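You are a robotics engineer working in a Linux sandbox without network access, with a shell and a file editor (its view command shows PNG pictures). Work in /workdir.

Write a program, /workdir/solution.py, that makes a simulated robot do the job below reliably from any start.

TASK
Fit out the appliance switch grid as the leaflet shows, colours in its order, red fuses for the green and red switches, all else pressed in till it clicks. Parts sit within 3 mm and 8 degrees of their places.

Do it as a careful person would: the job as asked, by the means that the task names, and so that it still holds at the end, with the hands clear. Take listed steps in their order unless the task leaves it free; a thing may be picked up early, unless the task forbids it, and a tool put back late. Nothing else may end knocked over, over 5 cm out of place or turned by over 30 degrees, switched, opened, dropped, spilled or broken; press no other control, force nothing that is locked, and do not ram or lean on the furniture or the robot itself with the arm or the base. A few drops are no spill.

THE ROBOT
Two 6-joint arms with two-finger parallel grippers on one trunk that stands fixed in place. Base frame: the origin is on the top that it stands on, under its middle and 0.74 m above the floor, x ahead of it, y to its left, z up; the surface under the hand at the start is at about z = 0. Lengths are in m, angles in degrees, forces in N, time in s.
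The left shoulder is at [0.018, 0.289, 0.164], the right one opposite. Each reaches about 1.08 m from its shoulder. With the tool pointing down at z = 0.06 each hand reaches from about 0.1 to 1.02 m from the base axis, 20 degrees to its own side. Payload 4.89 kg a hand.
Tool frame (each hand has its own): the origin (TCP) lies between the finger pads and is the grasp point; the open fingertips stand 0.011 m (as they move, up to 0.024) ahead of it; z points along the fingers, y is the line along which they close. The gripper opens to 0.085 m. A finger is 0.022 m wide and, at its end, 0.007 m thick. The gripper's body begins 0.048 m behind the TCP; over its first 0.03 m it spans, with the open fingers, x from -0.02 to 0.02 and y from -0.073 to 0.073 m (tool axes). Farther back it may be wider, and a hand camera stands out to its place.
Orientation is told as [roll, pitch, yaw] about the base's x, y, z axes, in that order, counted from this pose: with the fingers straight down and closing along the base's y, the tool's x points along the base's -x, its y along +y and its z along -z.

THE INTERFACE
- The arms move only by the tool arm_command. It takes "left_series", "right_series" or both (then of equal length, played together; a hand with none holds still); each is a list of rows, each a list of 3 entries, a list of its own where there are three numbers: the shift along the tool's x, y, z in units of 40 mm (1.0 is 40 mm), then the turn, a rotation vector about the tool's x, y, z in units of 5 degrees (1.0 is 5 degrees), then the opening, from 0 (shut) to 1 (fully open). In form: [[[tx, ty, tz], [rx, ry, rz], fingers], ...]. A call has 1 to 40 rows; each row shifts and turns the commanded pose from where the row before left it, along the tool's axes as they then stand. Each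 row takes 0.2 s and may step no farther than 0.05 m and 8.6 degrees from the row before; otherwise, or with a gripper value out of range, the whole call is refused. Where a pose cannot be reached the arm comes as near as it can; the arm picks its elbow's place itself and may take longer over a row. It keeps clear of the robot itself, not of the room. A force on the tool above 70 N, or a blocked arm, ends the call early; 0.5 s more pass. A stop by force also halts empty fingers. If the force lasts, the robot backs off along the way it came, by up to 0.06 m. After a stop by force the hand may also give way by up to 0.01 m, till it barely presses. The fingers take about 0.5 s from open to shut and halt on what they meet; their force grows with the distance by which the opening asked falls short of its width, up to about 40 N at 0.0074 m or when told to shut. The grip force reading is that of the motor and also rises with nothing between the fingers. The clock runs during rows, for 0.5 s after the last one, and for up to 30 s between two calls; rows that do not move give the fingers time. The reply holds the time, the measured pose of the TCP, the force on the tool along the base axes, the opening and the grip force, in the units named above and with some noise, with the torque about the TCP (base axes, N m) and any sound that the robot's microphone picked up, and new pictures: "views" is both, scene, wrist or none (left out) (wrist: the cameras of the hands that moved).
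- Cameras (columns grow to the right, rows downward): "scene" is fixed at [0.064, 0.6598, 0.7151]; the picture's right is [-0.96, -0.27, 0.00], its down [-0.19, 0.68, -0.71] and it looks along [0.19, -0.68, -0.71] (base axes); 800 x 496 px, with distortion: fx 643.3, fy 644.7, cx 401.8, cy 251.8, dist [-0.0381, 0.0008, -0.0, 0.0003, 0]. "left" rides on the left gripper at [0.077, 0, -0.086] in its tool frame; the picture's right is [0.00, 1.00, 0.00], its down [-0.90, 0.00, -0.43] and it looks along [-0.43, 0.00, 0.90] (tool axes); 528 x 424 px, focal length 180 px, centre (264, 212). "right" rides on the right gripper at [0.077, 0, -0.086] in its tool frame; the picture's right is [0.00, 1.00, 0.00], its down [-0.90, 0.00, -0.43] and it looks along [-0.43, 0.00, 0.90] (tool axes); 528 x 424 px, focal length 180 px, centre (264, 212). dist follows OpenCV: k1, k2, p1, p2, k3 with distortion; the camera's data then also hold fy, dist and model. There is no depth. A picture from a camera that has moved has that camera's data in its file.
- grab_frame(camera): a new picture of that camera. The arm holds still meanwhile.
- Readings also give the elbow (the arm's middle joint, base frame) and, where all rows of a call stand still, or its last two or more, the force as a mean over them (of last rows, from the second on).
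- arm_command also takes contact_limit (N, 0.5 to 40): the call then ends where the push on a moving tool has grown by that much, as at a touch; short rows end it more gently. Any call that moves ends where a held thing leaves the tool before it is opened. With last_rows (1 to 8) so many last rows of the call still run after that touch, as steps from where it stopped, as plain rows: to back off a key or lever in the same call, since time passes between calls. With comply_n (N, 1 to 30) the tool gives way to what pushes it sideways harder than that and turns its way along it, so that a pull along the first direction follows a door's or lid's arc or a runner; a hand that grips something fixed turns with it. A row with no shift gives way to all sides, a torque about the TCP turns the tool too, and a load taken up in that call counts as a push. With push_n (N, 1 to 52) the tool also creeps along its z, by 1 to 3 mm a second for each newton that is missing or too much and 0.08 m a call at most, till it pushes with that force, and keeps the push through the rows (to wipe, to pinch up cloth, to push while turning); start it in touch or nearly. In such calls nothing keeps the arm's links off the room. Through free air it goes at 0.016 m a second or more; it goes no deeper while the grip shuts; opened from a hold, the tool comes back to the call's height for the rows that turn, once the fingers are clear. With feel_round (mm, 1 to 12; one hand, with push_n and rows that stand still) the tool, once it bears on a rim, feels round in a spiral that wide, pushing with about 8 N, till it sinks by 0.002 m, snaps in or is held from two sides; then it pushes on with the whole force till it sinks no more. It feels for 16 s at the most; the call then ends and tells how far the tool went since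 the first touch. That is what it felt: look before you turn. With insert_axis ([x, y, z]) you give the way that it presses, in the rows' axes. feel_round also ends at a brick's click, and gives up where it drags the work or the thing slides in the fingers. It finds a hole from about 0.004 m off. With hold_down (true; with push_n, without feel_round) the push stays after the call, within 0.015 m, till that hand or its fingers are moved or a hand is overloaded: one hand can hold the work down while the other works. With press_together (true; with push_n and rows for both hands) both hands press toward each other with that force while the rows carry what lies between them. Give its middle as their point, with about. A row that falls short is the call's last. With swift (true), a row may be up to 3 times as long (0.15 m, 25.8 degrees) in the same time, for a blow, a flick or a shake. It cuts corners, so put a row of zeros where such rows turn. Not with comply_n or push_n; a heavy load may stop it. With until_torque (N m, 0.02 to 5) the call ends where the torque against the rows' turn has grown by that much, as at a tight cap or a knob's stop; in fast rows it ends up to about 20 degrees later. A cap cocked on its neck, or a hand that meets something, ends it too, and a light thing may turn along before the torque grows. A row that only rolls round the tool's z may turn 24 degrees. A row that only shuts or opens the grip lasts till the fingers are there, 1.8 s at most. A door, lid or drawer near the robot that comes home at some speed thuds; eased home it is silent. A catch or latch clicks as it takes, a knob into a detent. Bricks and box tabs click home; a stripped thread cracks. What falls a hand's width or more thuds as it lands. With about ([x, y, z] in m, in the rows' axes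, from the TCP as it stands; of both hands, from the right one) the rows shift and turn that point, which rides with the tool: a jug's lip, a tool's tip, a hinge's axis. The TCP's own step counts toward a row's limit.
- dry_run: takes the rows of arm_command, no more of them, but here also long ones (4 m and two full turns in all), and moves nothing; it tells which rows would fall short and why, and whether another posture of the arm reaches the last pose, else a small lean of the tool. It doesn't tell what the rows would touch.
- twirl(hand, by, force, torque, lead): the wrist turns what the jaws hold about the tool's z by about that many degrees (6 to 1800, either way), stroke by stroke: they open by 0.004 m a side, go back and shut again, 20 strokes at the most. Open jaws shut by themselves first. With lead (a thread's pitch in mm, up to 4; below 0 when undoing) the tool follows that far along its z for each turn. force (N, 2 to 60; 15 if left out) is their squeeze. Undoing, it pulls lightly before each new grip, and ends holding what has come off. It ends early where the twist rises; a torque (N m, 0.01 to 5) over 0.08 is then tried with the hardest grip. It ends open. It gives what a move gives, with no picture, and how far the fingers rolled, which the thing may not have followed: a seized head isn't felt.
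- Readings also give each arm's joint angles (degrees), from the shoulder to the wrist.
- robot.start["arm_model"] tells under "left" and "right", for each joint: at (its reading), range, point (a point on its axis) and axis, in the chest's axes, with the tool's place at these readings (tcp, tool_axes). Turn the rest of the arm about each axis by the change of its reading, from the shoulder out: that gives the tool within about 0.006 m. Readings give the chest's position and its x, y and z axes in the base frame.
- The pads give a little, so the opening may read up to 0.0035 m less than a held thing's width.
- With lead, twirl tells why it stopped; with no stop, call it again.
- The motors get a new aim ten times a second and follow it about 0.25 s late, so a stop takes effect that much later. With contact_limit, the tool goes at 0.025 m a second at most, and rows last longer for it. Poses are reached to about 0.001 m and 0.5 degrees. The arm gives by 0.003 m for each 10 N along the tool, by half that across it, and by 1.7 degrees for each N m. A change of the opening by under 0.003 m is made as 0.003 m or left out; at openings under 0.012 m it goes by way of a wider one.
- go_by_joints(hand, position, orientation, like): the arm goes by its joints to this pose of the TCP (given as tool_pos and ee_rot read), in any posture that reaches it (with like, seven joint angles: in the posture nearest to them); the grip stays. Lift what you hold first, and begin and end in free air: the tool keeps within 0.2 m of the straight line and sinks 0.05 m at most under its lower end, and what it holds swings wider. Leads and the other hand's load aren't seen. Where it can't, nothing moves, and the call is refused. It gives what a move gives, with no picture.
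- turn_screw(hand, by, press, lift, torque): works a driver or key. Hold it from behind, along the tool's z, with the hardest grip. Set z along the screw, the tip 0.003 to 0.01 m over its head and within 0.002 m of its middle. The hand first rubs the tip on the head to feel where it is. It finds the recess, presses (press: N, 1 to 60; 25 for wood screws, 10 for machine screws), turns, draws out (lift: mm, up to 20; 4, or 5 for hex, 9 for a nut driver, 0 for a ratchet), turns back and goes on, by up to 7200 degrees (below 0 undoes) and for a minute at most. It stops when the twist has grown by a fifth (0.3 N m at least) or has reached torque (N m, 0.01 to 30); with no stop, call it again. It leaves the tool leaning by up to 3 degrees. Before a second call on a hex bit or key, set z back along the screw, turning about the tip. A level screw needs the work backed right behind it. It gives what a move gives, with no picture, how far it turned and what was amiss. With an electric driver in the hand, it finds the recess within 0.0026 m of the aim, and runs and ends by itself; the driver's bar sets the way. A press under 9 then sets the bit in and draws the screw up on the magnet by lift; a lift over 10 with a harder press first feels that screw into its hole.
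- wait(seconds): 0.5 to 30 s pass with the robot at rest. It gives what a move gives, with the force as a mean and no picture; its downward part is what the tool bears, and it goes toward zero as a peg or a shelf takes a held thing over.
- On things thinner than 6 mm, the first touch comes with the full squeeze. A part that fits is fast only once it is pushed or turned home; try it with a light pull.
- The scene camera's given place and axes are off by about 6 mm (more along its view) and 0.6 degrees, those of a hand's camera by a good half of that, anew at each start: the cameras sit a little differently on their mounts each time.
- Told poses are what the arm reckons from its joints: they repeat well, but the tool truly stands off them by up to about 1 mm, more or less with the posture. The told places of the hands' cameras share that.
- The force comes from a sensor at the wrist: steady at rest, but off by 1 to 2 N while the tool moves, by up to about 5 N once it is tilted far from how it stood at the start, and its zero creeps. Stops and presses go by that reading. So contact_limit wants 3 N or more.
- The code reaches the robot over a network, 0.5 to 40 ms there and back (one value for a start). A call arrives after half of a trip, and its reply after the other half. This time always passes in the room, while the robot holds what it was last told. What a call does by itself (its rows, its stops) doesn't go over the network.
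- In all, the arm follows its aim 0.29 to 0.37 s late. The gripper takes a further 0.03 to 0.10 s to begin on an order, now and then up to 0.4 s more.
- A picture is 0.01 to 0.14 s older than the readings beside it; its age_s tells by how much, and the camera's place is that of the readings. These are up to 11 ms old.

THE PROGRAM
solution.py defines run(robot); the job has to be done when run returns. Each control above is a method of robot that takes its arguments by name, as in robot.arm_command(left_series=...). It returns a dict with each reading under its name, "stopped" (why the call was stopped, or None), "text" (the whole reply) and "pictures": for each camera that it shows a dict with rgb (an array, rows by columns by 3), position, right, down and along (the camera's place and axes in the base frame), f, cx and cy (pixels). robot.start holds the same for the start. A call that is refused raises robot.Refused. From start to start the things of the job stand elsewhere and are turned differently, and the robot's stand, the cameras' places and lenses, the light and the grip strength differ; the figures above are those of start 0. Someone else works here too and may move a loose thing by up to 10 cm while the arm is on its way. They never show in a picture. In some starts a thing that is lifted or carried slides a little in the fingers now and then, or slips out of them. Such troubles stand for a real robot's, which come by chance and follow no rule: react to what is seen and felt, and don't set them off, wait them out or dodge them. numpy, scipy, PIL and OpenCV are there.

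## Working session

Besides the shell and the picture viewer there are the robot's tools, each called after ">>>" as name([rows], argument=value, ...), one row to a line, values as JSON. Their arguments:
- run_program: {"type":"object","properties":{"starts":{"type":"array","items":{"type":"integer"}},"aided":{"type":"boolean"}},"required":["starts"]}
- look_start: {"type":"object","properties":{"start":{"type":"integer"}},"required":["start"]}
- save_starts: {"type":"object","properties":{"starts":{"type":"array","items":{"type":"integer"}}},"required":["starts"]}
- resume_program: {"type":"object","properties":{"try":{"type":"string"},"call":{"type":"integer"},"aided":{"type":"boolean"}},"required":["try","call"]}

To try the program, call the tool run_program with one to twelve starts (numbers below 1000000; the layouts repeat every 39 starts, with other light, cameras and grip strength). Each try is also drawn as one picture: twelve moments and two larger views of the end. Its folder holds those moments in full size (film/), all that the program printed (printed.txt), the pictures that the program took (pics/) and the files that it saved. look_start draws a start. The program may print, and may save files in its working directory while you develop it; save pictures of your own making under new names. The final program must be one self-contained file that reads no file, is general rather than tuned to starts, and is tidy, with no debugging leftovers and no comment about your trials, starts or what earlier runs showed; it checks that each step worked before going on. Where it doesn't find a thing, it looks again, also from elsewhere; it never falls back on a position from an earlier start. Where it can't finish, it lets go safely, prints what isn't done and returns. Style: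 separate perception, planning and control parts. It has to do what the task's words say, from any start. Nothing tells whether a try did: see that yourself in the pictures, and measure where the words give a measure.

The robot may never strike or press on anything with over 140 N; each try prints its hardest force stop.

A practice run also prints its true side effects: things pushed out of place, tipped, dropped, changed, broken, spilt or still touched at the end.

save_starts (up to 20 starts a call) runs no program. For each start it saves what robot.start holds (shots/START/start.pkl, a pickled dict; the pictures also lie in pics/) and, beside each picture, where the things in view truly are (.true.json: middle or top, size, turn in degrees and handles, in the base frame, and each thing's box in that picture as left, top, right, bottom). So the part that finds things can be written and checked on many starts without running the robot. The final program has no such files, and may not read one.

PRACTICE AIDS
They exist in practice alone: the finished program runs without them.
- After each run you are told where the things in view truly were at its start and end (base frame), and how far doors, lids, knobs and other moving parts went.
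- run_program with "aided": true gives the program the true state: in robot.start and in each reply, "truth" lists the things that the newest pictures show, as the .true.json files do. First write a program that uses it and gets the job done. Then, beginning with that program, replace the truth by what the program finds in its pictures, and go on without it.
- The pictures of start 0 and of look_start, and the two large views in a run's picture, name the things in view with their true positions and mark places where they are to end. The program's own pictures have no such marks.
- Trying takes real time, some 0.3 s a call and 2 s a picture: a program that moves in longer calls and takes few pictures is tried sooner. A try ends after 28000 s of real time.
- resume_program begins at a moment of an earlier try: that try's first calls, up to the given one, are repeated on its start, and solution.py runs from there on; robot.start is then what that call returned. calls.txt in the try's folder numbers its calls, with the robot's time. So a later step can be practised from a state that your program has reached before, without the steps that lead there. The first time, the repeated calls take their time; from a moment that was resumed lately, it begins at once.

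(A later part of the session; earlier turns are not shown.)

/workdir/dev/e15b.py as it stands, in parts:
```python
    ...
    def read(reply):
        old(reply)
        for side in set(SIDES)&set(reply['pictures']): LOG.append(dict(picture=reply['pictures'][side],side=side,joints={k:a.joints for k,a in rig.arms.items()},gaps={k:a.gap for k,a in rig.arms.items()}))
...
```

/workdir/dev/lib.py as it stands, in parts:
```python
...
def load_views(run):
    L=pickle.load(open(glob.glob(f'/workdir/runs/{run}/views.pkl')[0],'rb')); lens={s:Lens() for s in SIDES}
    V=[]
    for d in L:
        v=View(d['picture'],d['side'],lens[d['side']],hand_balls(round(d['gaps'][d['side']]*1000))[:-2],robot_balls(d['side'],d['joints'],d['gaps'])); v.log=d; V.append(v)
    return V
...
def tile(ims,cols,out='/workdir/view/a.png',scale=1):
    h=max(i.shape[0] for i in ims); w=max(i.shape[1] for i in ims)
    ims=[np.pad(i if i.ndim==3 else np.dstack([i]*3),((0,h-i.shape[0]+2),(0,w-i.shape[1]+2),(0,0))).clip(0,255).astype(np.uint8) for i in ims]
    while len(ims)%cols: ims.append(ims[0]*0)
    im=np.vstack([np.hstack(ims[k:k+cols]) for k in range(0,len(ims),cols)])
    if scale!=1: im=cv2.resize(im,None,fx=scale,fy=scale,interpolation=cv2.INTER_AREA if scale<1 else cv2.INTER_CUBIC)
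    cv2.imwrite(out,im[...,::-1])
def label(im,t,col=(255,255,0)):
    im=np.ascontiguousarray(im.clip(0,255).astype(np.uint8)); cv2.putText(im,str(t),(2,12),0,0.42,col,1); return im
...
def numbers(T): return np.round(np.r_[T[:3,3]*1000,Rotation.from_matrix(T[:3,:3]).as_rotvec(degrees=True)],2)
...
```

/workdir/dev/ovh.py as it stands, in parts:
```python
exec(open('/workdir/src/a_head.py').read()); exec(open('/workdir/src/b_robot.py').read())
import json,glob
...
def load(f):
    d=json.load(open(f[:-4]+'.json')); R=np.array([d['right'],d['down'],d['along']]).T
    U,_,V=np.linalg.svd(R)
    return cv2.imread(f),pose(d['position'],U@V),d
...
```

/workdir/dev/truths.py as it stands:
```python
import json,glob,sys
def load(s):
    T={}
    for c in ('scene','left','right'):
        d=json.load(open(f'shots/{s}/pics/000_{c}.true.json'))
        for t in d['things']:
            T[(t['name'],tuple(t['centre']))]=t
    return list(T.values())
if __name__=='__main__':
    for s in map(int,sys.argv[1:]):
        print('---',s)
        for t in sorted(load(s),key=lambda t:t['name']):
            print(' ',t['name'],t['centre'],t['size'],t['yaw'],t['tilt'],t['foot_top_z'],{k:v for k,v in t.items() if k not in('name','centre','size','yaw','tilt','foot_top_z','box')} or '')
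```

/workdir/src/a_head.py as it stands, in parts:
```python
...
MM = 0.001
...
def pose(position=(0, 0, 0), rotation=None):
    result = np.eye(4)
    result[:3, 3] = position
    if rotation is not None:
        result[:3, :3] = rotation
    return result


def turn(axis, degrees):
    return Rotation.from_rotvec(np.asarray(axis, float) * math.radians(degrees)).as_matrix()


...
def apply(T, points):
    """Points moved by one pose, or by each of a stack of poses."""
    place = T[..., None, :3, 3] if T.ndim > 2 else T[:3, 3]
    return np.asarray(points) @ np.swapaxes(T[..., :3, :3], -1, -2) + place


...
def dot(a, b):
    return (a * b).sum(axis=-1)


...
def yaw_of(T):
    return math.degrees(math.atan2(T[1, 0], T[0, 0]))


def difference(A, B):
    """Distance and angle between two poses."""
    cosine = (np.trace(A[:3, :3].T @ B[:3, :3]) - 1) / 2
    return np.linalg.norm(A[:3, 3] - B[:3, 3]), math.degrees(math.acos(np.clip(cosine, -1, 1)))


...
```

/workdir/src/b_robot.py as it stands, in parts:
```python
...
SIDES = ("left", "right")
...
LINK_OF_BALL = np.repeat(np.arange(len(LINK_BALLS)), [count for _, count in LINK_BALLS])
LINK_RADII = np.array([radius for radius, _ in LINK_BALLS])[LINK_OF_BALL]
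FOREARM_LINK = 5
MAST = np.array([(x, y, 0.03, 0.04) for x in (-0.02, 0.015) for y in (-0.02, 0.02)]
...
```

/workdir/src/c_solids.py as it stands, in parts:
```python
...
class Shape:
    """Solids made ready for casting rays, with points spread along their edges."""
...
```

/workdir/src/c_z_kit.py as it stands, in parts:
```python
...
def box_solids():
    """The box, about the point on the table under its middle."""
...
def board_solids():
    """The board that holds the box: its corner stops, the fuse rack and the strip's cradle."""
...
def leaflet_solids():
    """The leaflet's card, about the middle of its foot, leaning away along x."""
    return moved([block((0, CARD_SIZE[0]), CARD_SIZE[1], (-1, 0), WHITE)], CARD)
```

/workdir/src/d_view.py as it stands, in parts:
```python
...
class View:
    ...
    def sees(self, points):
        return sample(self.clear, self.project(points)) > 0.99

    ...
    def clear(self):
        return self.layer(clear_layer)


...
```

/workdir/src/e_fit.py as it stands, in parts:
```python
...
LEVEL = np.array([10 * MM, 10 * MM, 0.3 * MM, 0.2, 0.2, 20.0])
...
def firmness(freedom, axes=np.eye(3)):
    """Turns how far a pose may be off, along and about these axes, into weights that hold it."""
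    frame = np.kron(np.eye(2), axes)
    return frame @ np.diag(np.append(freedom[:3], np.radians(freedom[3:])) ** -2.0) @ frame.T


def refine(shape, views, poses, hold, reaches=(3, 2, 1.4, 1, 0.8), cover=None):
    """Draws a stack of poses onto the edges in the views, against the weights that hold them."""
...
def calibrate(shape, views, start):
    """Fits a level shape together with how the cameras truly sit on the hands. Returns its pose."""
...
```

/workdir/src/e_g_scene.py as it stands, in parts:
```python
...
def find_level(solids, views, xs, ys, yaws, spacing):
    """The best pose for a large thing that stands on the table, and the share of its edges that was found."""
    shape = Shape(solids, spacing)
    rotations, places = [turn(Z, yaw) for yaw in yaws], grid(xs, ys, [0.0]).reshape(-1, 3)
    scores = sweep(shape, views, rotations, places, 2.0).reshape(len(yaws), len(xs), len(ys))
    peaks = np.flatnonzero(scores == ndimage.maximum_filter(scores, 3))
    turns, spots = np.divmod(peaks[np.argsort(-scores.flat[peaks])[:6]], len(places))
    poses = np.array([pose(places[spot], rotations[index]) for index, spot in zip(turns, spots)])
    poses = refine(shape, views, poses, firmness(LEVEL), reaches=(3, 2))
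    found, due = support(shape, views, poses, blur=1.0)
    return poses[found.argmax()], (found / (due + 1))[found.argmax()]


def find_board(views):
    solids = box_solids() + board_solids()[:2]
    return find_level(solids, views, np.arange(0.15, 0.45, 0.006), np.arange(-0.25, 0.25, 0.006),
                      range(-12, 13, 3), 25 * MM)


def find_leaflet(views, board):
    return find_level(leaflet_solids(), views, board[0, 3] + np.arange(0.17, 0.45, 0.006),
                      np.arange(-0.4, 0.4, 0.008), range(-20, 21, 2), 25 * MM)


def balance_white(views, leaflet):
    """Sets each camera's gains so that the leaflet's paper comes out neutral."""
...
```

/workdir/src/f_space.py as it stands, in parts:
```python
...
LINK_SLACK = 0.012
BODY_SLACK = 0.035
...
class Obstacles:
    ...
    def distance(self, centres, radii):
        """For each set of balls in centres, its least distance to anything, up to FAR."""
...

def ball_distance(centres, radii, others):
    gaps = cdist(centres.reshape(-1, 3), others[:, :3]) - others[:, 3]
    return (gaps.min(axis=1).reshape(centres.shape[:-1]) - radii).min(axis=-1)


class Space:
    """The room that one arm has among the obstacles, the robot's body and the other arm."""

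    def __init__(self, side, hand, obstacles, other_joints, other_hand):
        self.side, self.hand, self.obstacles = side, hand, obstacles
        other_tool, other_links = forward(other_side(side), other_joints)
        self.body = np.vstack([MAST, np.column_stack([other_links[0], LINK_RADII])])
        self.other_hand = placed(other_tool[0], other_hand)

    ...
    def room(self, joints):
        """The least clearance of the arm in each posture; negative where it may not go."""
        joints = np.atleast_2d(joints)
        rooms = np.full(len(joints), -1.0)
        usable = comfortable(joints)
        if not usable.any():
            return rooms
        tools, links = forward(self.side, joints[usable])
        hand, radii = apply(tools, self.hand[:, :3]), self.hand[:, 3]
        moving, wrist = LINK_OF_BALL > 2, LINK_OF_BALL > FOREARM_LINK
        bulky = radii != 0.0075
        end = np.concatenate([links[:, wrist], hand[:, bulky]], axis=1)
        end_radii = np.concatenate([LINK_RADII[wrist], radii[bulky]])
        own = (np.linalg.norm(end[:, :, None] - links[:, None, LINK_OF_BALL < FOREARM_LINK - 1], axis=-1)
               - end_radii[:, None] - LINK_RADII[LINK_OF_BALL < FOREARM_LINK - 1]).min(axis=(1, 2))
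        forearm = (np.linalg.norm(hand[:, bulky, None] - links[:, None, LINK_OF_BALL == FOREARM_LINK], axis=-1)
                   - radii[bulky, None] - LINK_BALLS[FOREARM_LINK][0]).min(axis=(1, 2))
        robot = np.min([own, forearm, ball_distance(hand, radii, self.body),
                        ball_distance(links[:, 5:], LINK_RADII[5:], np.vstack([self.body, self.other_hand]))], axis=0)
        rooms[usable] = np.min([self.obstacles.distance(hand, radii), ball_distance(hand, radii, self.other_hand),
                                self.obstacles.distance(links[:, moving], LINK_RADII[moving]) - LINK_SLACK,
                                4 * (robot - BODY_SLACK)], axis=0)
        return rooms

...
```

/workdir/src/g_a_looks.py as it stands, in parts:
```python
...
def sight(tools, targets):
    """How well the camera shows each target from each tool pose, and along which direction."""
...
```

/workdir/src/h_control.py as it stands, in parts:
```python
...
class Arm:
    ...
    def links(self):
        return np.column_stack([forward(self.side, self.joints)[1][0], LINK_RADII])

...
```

```bash
cd /workdir; python - <<'E'
p='src/f_space.py'; s=open(p).read()
a=s.index('def ball_distance'); b=s.index('class Space')
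s=s[:a]+'''def ball_distance(centres, radii, others, other_radii):
    """For each set of balls in centres, its least distance to the other set, or to its own one of the others."""
    squares = (dot(centres, centres)[..., None] + dot(others, others)[..., None, :]
               - 2 * centres @ np.swapaxes(others, -1, -2))
    return ((np.sqrt(np.maximum(squares, 0)) - other_radii).min(axis=-1) - radii).min(axis=-1)


'''+s[b:]
a=s.index('        moving, wrist = LINK_OF_BALL > 2'); b=s.index('        return rooms\n\n    def line_room')
s=s[:a]+'''
        def part(first, last):
            chosen = (LINK_OF_BALL >= first) & (LINK_OF_BALL <= last)
            return links[:, chosen], LINK_RADII[chosen]

        body, other_hand = ((balls[:, :3], balls[:, 3]) for balls in (self.body, self.other_hand))
        robot = np.min([ball_distance(hand, radii, *part(PEDESTAL, FOREARM_LINK)), ball_distance(hand, radii, *body),
                        ball_distance(*part(FOREARM_LINK + 1, FLANGE), *part(PEDESTAL, UPPER_LINK)),
                        ball_distance(*part(UPPER_LINK - 1, FLANGE), *body),
                        ball_distance(*part(UPPER_LINK - 1, FLANGE), *other_hand)], axis=0)
        rooms[usable] = np.min([self.obstacles.distance(hand, radii), ball_distance(hand, radii, *other_hand),
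                                self.obstacles.distance(*part(UPPER_LINK, FLANGE)) - LINK_SLACK,
                                4 * (robot - BODY_SLACK)], axis=0)
'''+s[b:]
open(p,'w').write(s)
p='src/b_robot.py'; s=open(p).read(); s=s.replace('FOREARM_LINK = 5','PEDESTAL, UPPER_LINK, FOREARM_LINK, FLANGE = 0, 3, 5, 8'); open(p,'w').write(s)
E
cat >> dev/lib.py <<'E'
def survey_data(s,run='015'):
    """calibrated views of a survey run, cached"""
    name=f'{run}_start{s}' if os.path.exists(f'/workdir/runs/{run}_start{s}') else glob.glob(f'/workdir/runs/*_start{s}')[-1].split('/')[-1]
    V=load_views(name); f=f'/workdir/runs/{name}/cache.pkl'
    if not os.path.exists(f):
        B,q=find_board(V[:10]); L,ql=find_leaflet(V[:10],B); balance_white(V[:10],L)
        sh=Shape(box_solids()+board_solids()[:2],5*MM)
        VB=[v for v in V if v.sees(apply(B,np.array([(x,y,.05) for x in(-.05,.05) for y in(-.05,.05)]))).sum()>=3 and np.linalg.norm(v.eye-B[:3,3])<0.45]
        B=calibrate(sh,VB,B); L=refine(Shape(leaflet_solids(),8*MM),V,L[None],firmness(LEVEL))[0]
        pickle.dump((B,L,{v.side:(v.lens.mount,v.lens.gains) for v in V}),open(f,'wb'))
    B,L,M=pickle.load(open(f,'rb'))
    for v in V: v.lens.mount,v.lens.gains=M[v.side]; v.layers.clear()
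    return V,B,L
SETS=[78,79,92,93,94,98,99,103,104,106,115]
E
rm -rf runs/015_start92; mv runs/016_start92 runs/015_start92
cat > dev/t3.py <<'E'
exec(open('/workdir/dev/lib.py').read())
for s in SETS:
    V,B,L=survey_data(s); sh=Shape(box_solids(),3*MM)
    VB=[v for v in V[10:] if v.sees(apply(B,np.array([(x,y,.05) for x in(-.05,.05) for y in(-.05,.05)]))).sum()>=4]
    e=np.array([numbers(refine(sh,[v],B[None],firmness(np.array([.01]*3+[.05,.05,5])),(1.5,1,.8))[0])-numbers(B) for v in VB])
    print(s,len(V),numbers(B)[[0,1,2,5]],{v.side[0]:numbers(v.lens.mount).tolist() for v in V},len(VB),e.std(0)[[0,1,2,5]].round(2),e.mean(0)[2].round(2),np.round(apply(L,[0.0965,0,0])[:2],3))
E
time python dev/t3.py
```

```text
78 42 [290.5  -40.53   0.44   0.04] {'r': [-2.29, 2.07, -0.56, -0.02, -0.11, -0.21], 'l': [0.48, 0.43, 1.89, 0.1, -0.04, -0.53]} 10 [0.55 0.13 0.21 0.07] -0.23 [ 0.631 -0.055]
79 38 [290.46  10.24  -0.35   0.06] {'l': [-1.27, 0.38, 1.77, -0.09, -0.05, -0.2], 'r': [1.83, -4.65, 1.13, 0.33, -0.07, 0.03]} 10 [0.17 0.48 0.25 0.07] -0.11 [0.617 0.014]
92 40 [289.98   9.33  -2.35   0.05] {'l': [0.75, -4.12, -1.8, -0.22, -0.3, 0.05], 'r': [2.62, 1.13, 5.43, -0.02, -0.01, -0.19]} 10 [0.13 0.32 0.16 0.06] -0.08 [ 0.627 -0.009]
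93 40 [290.77  10.49   2.22   0.01] {'l': [4.62, 2.65, 2.0, -0.31, 0.14, -0.17], 'r': [-1.98, 0.59, -0.22, 0.33, 0.2, 0.03]} 10 [0.18 0.42 0.26 0.07] -0.14 [0.619 0.054]
94 42 [289.69 -40.38   1.01   0.13] {'r': [-0.7, -0.93, -3.7, -0.12, -0.17, 0.24], 'l': [3.46, 3.61, 2.13, -0.32, 0.17, -0.1]} 10 [0.39 0.31 0.27 0.07] -0.17 [0.625 0.049]
98 39 [289.65 -40.32  -0.18   0.07] {'r': [-4.13, -1.39, 2.74, 0.09, -0.08, -0.09], 'l': [-1.9, 2.64, -2.69, -0.12, 0.04, -0.44]} 10 [0.32 0.6  0.26 0.03] -0.04 [0.625 0.002]
99 33 [289.94   9.15  -2.68   0.07] {'r': [4.55, 0.73, 0.73, -0.25, -0.18, 0.06], 'l': [-1.05, -3.27, 1.25, 0.21, 0.13, -0.17]} 8 [0.14 0.11 0.23 0.07] -0.13 [0.623 0.1  ]
103 41 [239.99  60.18  -1.93   0.06] {'l': [-0.63, 1.81, 2.09, 0.24, -0.06, 0.09], 'r': [-3.36, -0.12, -4.86, 0.0, 0.18, 0.34]} 10 [0.14 0.22 0.18 0.05] -0.12 [0.58  0.045]
104 43 [290.08   9.47  -0.98   0.11] {'l': [-3.28, -0.88, -0.66, 0.17, -0.13, -0.29], 'r': [0.7, -3.58, 2.86, -0.29, -0.29, -0.1]} 11 [0.48 0.29 0.27 0.06] -0.05 [0.66  0.007]
106 23 [289.53  10.18   0.02  -0.12] {'l': [2.44, 0.25, -0.39, -0.16, 0.11, 0.12], 'r': [-0.51, 0.27, 0.04, -0.17, 0.08, -0.05]} 5 [0.12 0.12 0.24 0.08] -0.05 [0.65  0.022]
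115 39 [290.33 -40.24  -0.     0.12] {'r': [1.76, 0.42, 0.69, 0.15, 0.16, -0.11], 'l': [1.94, -0.3, -1.0, -0.05, 0.23, -0.09]} 10 [0.45 0.19 0.2  0.03] -0.05 [ 0.627 -0.095]
real	2m7.931s
user	2m6.365s
sys	0m0.378s
```

```bash
cd /workdir; python - <<'E'
def sub(p,a,b):
    s=open(p).read(); assert a in s,(p,a); open(p,'w').write(s.replace(a,b))
sub('src/a_head.py','def difference(','''def levelled(T):
    """The nearest pose of something that stands flat on the table."""
    return pose((T[0, 3], T[1, 3], 0), turn(Z, yaw_of(T)))


def difference(''')
sub('src/e_g_scene.py','return poses[found.argmax()], (found','return levelled(poses[found.argmax()]), (found')
sub('dev/lib.py','L=refine(Shape(leaflet_solids(),8*MM),V,L[None],firmness(LEVEL))[0]','L=levelled(refine(Shape(leaflet_solids(),8*MM),V,L[None],firmness(LEVEL/30*(30,30,1,1,1,30)))[0])')
E
rm runs/015*/cache.pkl; python dev/t3.py | cut -c1-140
cat > dev/t4.py <<'E'
exec(open('/workdir/dev/lib.py').read())
ims=[]
for s in SETS:
    V,B,L=survey_data(s); c=np.array([[B[0,3]-0.07,B[1,3]+0.2,0.02]])
    for side in SIDES:
        VV=[v for v in V[10:] if v.side==side]; q=sight(np.array([v.tool for v in VV]),c+np.array([(0,0,0),(.05,0,0),(-.05,0,0)]))[0].sum(1)
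        v=VV[q.argmax()]; ims.append(label((v.rgb*v.lens.gains)[:240,64:464],f'{s} {side}'))
tile(ims[:20],4)
E
python dev/t4.py
```

```text
78 42 [290.46 -40.34   0.01   0.05] {'r': [-2.21, 1.89, -0.16, -0.01, -0.13, -0.22], 'l': [0.51, 0.17, 2.3, 0.09, -0.05, -0.54]} 10 [0.54 0.
79 38 [290.52  10.37   0.04   0.06] {'l': [-1.27, 0.62, 1.44, -0.07, -0.04, -0.21], 'r': [1.87, -4.56, 0.79, 0.31, -0.09, 0.02]} 10 [0.17 0.
92 40 [290.03   9.48  -0.     0.05] {'l': [0.69, -3.04, -3.93, -0.21, -0.29, 0.04], 'r': [2.74, 2.18, 3.34, -0.01, -0.03, -0.21]} 10 [0.12 0
93 40 [290.72  10.6    0.04   0.  ] {'l': [4.62, 1.74, 3.96, -0.3, 0.14, -0.17], 'r': [-1.88, -0.59, 1.67, 0.3, 0.19, 0.04]} 10 [0.2  0.42 0
94 42 [289.71 -40.14  -0.     0.15] {'r': [-0.44, -1.33, -2.83, -0.12, -0.22, 0.2], 'l': [3.69, 3.26, 3.09, -0.3, 0.12, -0.15]} 10 [0.39 0.3
98 39 [289.64 -40.26  -0.01   0.08] {'r': [-4.07, -1.31, 2.61, 0.09, -0.09, -0.11], 'l': [-1.83, 2.72, -2.83, -0.12, 0.03, -0.46]} 10 [0.32 
99 33 [290.     9.21  -0.02   0.06] {'r': [4.56, 1.84, -1.63, -0.25, -0.18, 0.06], 'l': [-1.03, -2.1, -1.09, 0.22, 0.12, -0.18]} 8 [0.14 0.1
103 41 [240.01  60.02  -0.07   0.05] {'l': [-0.73, 2.6, 0.42, 0.24, -0.05, 0.12], 'r': [-3.17, 0.69, -6.52, 0.01, 0.13, 0.33]} 10 [0.13 0.23
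104 43 [290.02   9.62   0.02   0.11] {'l': [-3.39, -0.49, -1.56, 0.16, -0.1, -0.29], 'r': [0.87, -3.17, 1.99, -0.29, -0.33, -0.13]} 10 [0.49
106 23 [289.57  10.2   -0.    -0.12] {'l': [2.43, 0.22, -0.39, -0.17, 0.11, 0.12], 'r': [-0.48, 0.27, 0.07, -0.17, 0.07, -0.05]} 5 [0.11 0.1
115 39 [290.34 -40.    -0.     0.14] {'r': [2.34, 0.4, 0.8, 0.15, 0.02, -0.19], 'l': [2.15, -0.23, -0.94, -0.03, 0.18, -0.14]} 10 [0.44 0.18Traceback (most recent call last):
  File "/workdir/dev/t4.py", line 6, in <module>
    VV=[v for v in V[10:] if v.side==side]; q=sight(np.array([v.tool for v in VV]),c+np.array([(0,0,0),(.05,0,0),(-.05,0,0)]))[0].sum(1)
                                              ~~~~~^^^^^^^^^^^^^^^^^^^^^^^^^^^^^^^^^^^^^^^^^^^^^^^^^^^^^^^^^^^^^^^^^^^^^^^^^^^
  File "/workdir/src/g_a_looks.py", line 30, in sight
    cameras = tools @ CAMERA_MOUNT
              ~~~~~~^~~~~~~~~~~~~~
ValueError: matmul: Input operand 1 has a mismatch in its core dimension 0, with gufunc signature (n?,k),(k,m?)->(n?,m?) (size 4 is different from 0)
```

View /workdir/view/a.png

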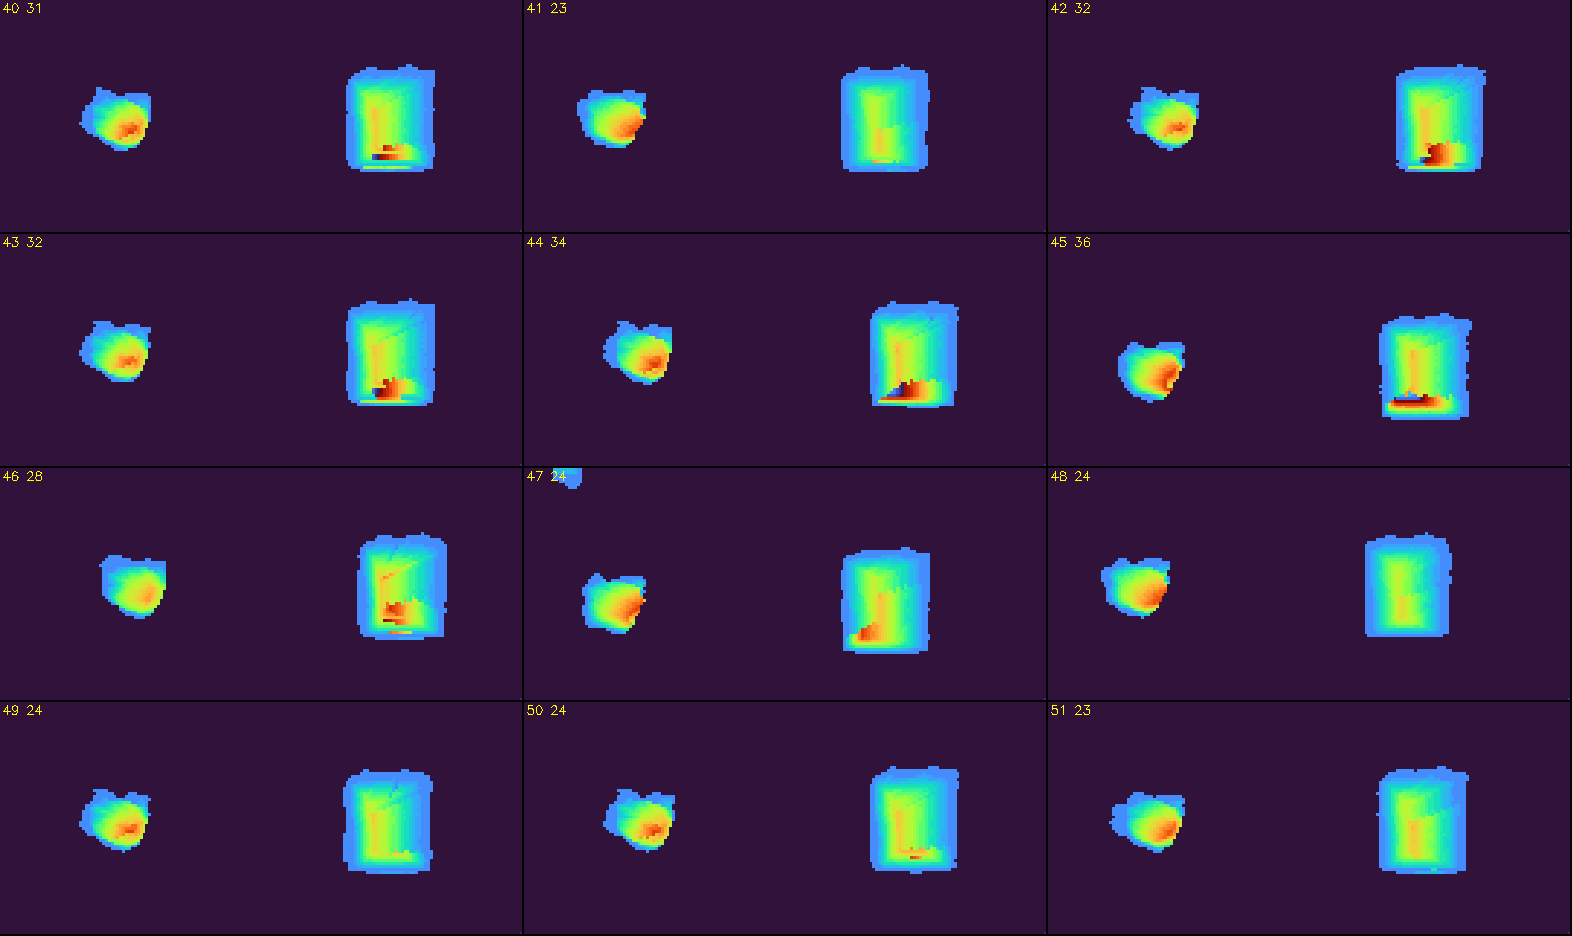

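```bash
cd /workdir; sed -i 's/103,104,106,115/103,104,115/' dev/lib.py; python dev/t4.py
```

```text
(no output)
```

View /workdir/view/a.png

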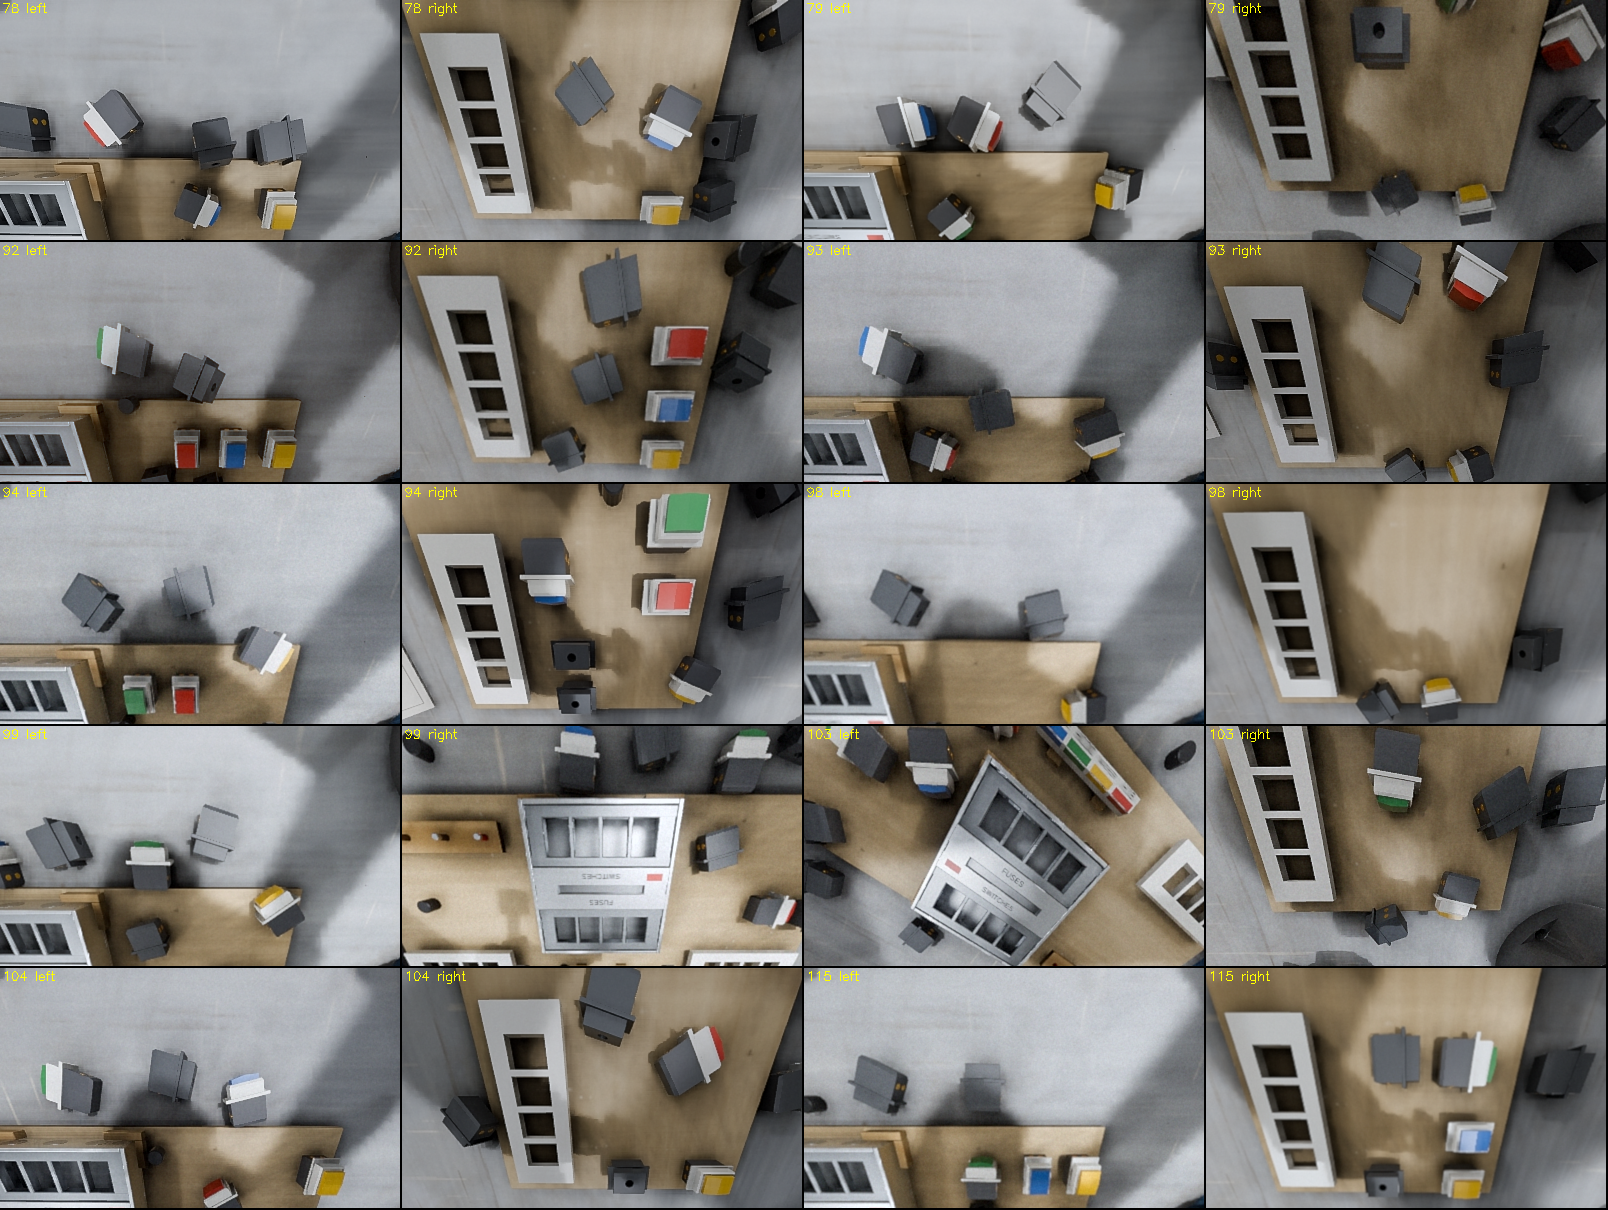

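```bash
cd /workdir && ls && wc -l src/*.py dev/*.py && cat build.sh && cat src/a_head.py src/b_robot.py
```

```text
__pycache__
build.sh
dev
pics
runs
shots
solution.py
src
start0
view
    92 src/a_head.py
   109 src/b_robot.py
    98 src/c_solids.py
    81 src/c_z_kit.py
    95 src/d_view.py
   175 src/e_fit.py
    72 src/e_g_scene.py
   136 src/f_space.py
    91 src/g_a_looks.py
   147 src/h_control.py
    76 dev/arm0.py
    39 dev/ba.py
    33 dev/base.py
    46 dev/e11.py
    10 dev/e12.py
    35 dev/e13.py
    22 dev/e14.py
    23 dev/e15.py
    36 dev/e15b.py
    14 dev/exp1.py
    31 dev/fitcol.py
    20 dev/fitcol2.py
    25 dev/kin.py
    22 dev/layout.py
    79 dev/lib.py
    20 dev/m1.py
    34 dev/m2.py
    34 dev/m3.py
    12 dev/m4.py
    10 dev/m5.py
    24 dev/m6.py
    42 dev/measure.py
    11 dev/mont.py
    30 dev/ovh.py
    18 dev/rect.py
    11 dev/sheet.py
    10 dev/t1.py
    13 dev/t2.py
     6 dev/t3.py
     8 dev/t4.py
    13 dev/truths.py
  1903 total
#!/bin/sh
cd /workdir; python - "$@" <<'P'
import glob,sys
parts=[open(f).read().strip('\n') for f in sorted(glob.glob('src/*.py'))+sys.argv[1:]]
open('solution.py','w').write('\n\n\n'.join(parts)+'\n')
P
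python -m py_compile solution.py
import functools
import itertools
import math
from dataclasses import dataclass, field

import cv2
import numpy as np
from scipy import ndimage
from scipy.linalg import block_diag
from scipy.sparse.csgraph import dijkstra
from scipy.spatial.distance import cdist
from scipy.spatial.transform import Rotation

# ----------------------------------------------------------------------------
# Geometry: poses are 4 x 4 matrices, lengths are metres, angles are degrees
# ----------------------------------------------------------------------------

MM = 0.001
X, Y, Z = np.eye(3)
TOOL_DOWN = np.diag([-1.0, 1.0, -1.0])


def pose(position=(0, 0, 0), rotation=None):
    result = np.eye(4)
    result[:3, 3] = position
    if rotation is not None:
        result[:3, :3] = rotation
    return result


def turn(axis, degrees):
    return Rotation.from_rotvec(np.asarray(axis, float) * math.radians(degrees)).as_matrix()


def inverse(T):
    return np.linalg.inv(T)


def apply(T, points):
    """Points moved by one pose, or by each of a stack of poses."""
    place = T[..., None, :3, 3] if T.ndim > 2 else T[:3, 3]
    return np.asarray(points) @ np.swapaxes(T[..., :3, :3], -1, -2) + place


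def shifted(T, offset):
    result = T.copy()
    result[..., :3, 3] += offset
    return result


def dot(a, b):
    return (a * b).sum(axis=-1)


def unit(v):
    return v / np.maximum(np.linalg.norm(v, axis=-1, keepdims=True), 1e-12)


def yaw_of(T):
    return math.degrees(math.atan2(T[1, 0], T[0, 0]))


def levelled(T):
    """The nearest pose of something that stands flat on the table."""
    return pose((T[0, 3], T[1, 3], 0), turn(Z, yaw_of(T)))


def difference(A, B):
    """Distance and angle between two poses."""
    cosine = (np.trace(A[:3, :3].T @ B[:3, :3]) - 1) / 2
    return np.linalg.norm(A[:3, 3] - B[:3, 3]), math.degrees(math.acos(np.clip(cosine, -1, 1)))


def blend(A, B, count):
    """Poses on the straight way from A to B, without A and with B."""
    spin = Rotation.from_matrix(B[:3, :3] @ A[:3, :3].T).as_rotvec()
    share = np.arange(1, count + 1)[:, None] / count
    poses = np.tile(np.eye(4), (count, 1, 1))
    poses[:, :3, :3] = Rotation.from_rotvec(share * spin).as_matrix() @ A[:3, :3]
    poses[:, :3, 3] = A[:3, 3] + share * (B[:3, 3] - A[:3, 3])
    return poses


def grid(*spans):
    """All points of a grid; each span is a list of values."""
    return np.stack(np.meshgrid(*spans, indexing="ij"), axis=-1)


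def tool_axes(yaw=0.0, pitch=0.0, roll=0.0):
    return turn(Z, yaw) @ turn(Y, pitch) @ turn(X, roll) @ TOOL_DOWN


# ----------------------------------------------------------------------------
# The robot's build: kinematics, and balls that fill out its links and hands
# ----------------------------------------------------------------------------

SIDES = ("left", "right")
MIRROR = {"left": np.array([1.0, 1.0, 1.0]), "right": np.array([1.0, -1.0, 1.0])}
SHOULDER = np.array([0.06, 0.42, 0.164])
UPPER_ARM, FOREARM, WRIST_OFFSET, WRIST_LINK, TOOL_LENGTH = 0.425, 0.392, 0.134, 0.1, 0.242
JOINT_RANGE = np.array([[-70, 85], [-88, 100], [12, 161], [-60, 265], [18, 162], [-170, 170]])
PARKED = np.array([45.0, -40.0, 90.0, 50.0, 90.0, 0.0])
FULL_GAP = 0.085
CAMERA_PLACE = np.array([0.077, 0.0, -0.086])
CAMERA_MOUNT = pose(CAMERA_PLACE, turn(Y, -25.5) @ turn(Z, 90))

# Per link: its radius and the number of balls along it.
LINK_BALLS = ((0.075, 2), (0.06, 3), (0.06, 4), (0.05, 11), (0.06, 4),
              (0.042, 12), (0.042, 5), (0.042, 5), (0.042, 6))
LINK_OF_BALL = np.repeat(np.arange(len(LINK_BALLS)), [count for _, count in LINK_BALLS])
LINK_RADII = np.array([radius for radius, _ in LINK_BALLS])[LINK_OF_BALL]
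PEDESTAL, UPPER_LINK, FOREARM_LINK, FLANGE = 0, 3, 5, 8
MAST = np.array([(x, y, 0.03, 0.04) for x in (-0.02, 0.015) for y in (-0.02, 0.02)]
                + [(-0.045 - 0.25 * rise, 0, 0.05 + rise, 0.025) for rise in np.linspace(0, 0.8, 25)])


def fingertip(gap):
    """How far the fingertips stand ahead of the TCP at this opening."""
    return math.sqrt(0.0571 ** 2 - (gap / 2 - 0.005) ** 2) - 0.032


def forward(side, joints):
    """Tool poses and the centres of the link balls for rows of joint angles."""
    q1, q2, q3, q4, q5, q6 = np.radians(np.atleast_2d(joints).T)[..., None]
    out = np.cos(q1) * X - np.sin(q1) * Y
    across = np.cross(out, Z)
    shoulder = SHOULDER + 0 * out
    elbow = shoulder + UPPER_ARM * (np.sin(q2) * out + np.cos(q2) * Z)
    wrist1 = elbow + FOREARM * (np.sin(q2 + q3) * out + np.cos(q2 + q3) * Z)
    wrist2 = wrist1 + WRIST_OFFSET * across
    link = np.cos(q2 + q3 - q4) * out - np.sin(q2 + q3 - q4) * Z
    wrist3 = wrist2 + WRIST_LINK * link
    ahead = np.sin(q5) * np.cross(link, across) + np.cos(q5) * across
    x_axis = np.sin(q6) * np.cross(ahead, link) - np.cos(q6) * link
    flip = MIRROR[side]
    tools = np.tile(np.eye(4), (len(out), 1, 1))
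    tools[:, :3, 0], tools[:, :3, 2] = x_axis * flip, ahead * flip
    tools[:, :3, 1] = np.cross(tools[:, :3, 2], tools[:, :3, 0])
    tools[:, :3, 3] = (wrist3 + TOOL_LENGTH * ahead) * flip
    ends = ((shoulder - 0.13 * Z, shoulder - 0.1 * Z), (shoulder - 0.06 * Z, shoulder + 0.02 * Z),
            (shoulder + 0.04 * across, shoulder + 0.16 * across),
            (shoulder + 0.138 * across, elbow + 0.138 * across), (elbow + 0.02 * across, elbow + 0.16 * across),
            (elbow + 0.007 * across, wrist1 + 0.007 * across), (wrist1 - 0.013 * across, wrist2),
            (wrist2 - 0.028 * link, wrist3), (wrist3 - 0.028 * ahead, wrist3 + 0.14 * ahead))
    balls = [np.linspace(a, b, count, axis=1) for (a, b), (_, count) in zip(ends, LINK_BALLS)]
    return tools, np.concatenate(balls, axis=1) * flip


def joints_for(side, tools):
    """Joint angles for tool poses, with the elbow up; NaN where there are none."""
    tools = np.reshape(tools, (-1, 4, 4))
    x_axis, ahead, place = (tools[:, :3, column] * MIRROR[side] for column in (0, 2, 3))
    wrist = place - TOOL_LENGTH * ahead - SHOULDER
    radius = np.hypot(wrist[:, 0], wrist[:, 1])
    with np.errstate(invalid="ignore"):
        q1 = np.arctan2(-wrist[:, 1], wrist[:, 0]) - np.arcsin(WRIST_OFFSET / radius)
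        out = np.outer(np.cos(q1), X) - np.outer(np.sin(q1), Y)
        q5 = np.arccos(dot(ahead, np.cross(out, Z)))
        slope = np.arctan2(-dot(ahead, out), -ahead[:, 2])
        link = np.cos(slope)[:, None] * out - np.outer(np.sin(slope), Z)
        reach, height = dot(wrist - WRIST_LINK * link, out), wrist[:, 2] - WRIST_LINK * link[:, 2]
        q3 = np.arccos((reach ** 2 + height ** 2 - UPPER_ARM ** 2 - FOREARM ** 2) / (2 * UPPER_ARM * FOREARM))
    q2 = np.arctan2(reach, height) - np.arctan2(FOREARM * np.sin(q3), UPPER_ARM + FOREARM * np.cos(q3))
    q6 = np.arctan2(dot(x_axis, np.cross(ahead, link)), -dot(x_axis, link))
    return np.degrees(np.stack([q1, q2, q3, q2 + q3 - slope, q5, q6], axis=1))


def comfortable(joints):
    """Whether postures keep off the joints' limits and off the singular postures."""
    _, q2, q3, q4, _, _ = np.radians(joints.T)
    reach = UPPER_ARM * np.sin(q2) + FOREARM * np.sin(q2 + q3) + WRIST_LINK * np.cos(q2 + q3 - q4)
    return np.all((joints > JOINT_RANGE[:, 0]) & (joints < JOINT_RANGE[:, 1]), axis=1) & (reach > 0.07)


@functools.lru_cache(maxsize=None)
def hand_balls(gap_mm):
    """Rows of x, y, z and radius in the tool's frame; the last two are the camera and its stalk."""
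    inner, tip = gap_mm / 2, fingertip(gap_mm * MM) / MM
    crank = math.asin((42.5 - inner) / 57.1) - 0.12
    knuckle, heel = (inner + 7.5, tip - 44.5), (inner + 25.5, tip - 51)
    driver = (30.6 + 31.7 * math.cos(crank), -83.5 + 31.7 * math.sin(crank))
    half = [(x, inner + y, tip - 1, 1.0) for x in (-10, 10) for y in (1, 6)]
    for back, radius, count in ((3.5, 3.5, 4), (8.5, 3.8, 4), (14, 4.4, 4), (20, 5.2, 3), (27, 6, 3), (34, 7, 2)):
        half += [(x, inner + radius, tip - back, radius) for x in np.linspace(radius - 11, 11 - radius, count)]
    for start, end, width, count in ((knuckle, heel, 7, 2), (heel, driver, 7, 2), (driver, (30, -83), 7, 2),
                                     (knuckle, (13, -77), 13, 3)):
        for y, z in np.linspace(start, end, 5):
            half += [(x, y, z, 7.5) for x in np.linspace(-width, width, count)]
    half += [(0, 18, -70, 20), (14, 18, -88, 22), (-14, 18, -88, 22), (-40, 7, -94, 15), (-40, 7, -114, 15)]
    middle = [(-8, 0, -66, 19), (8, 0, -66, 19), (52, 0, -108, 16), (82, 0, -96, 23)]
    return np.vstack([half, np.array(half) * (1, -1, 1, 1), middle]) * MM


def other_side(side):
    return SIDES[side == "left"]


def placed(T, balls):
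    return np.column_stack([apply(T, balls[:, :3]), balls[:, 3]])
```

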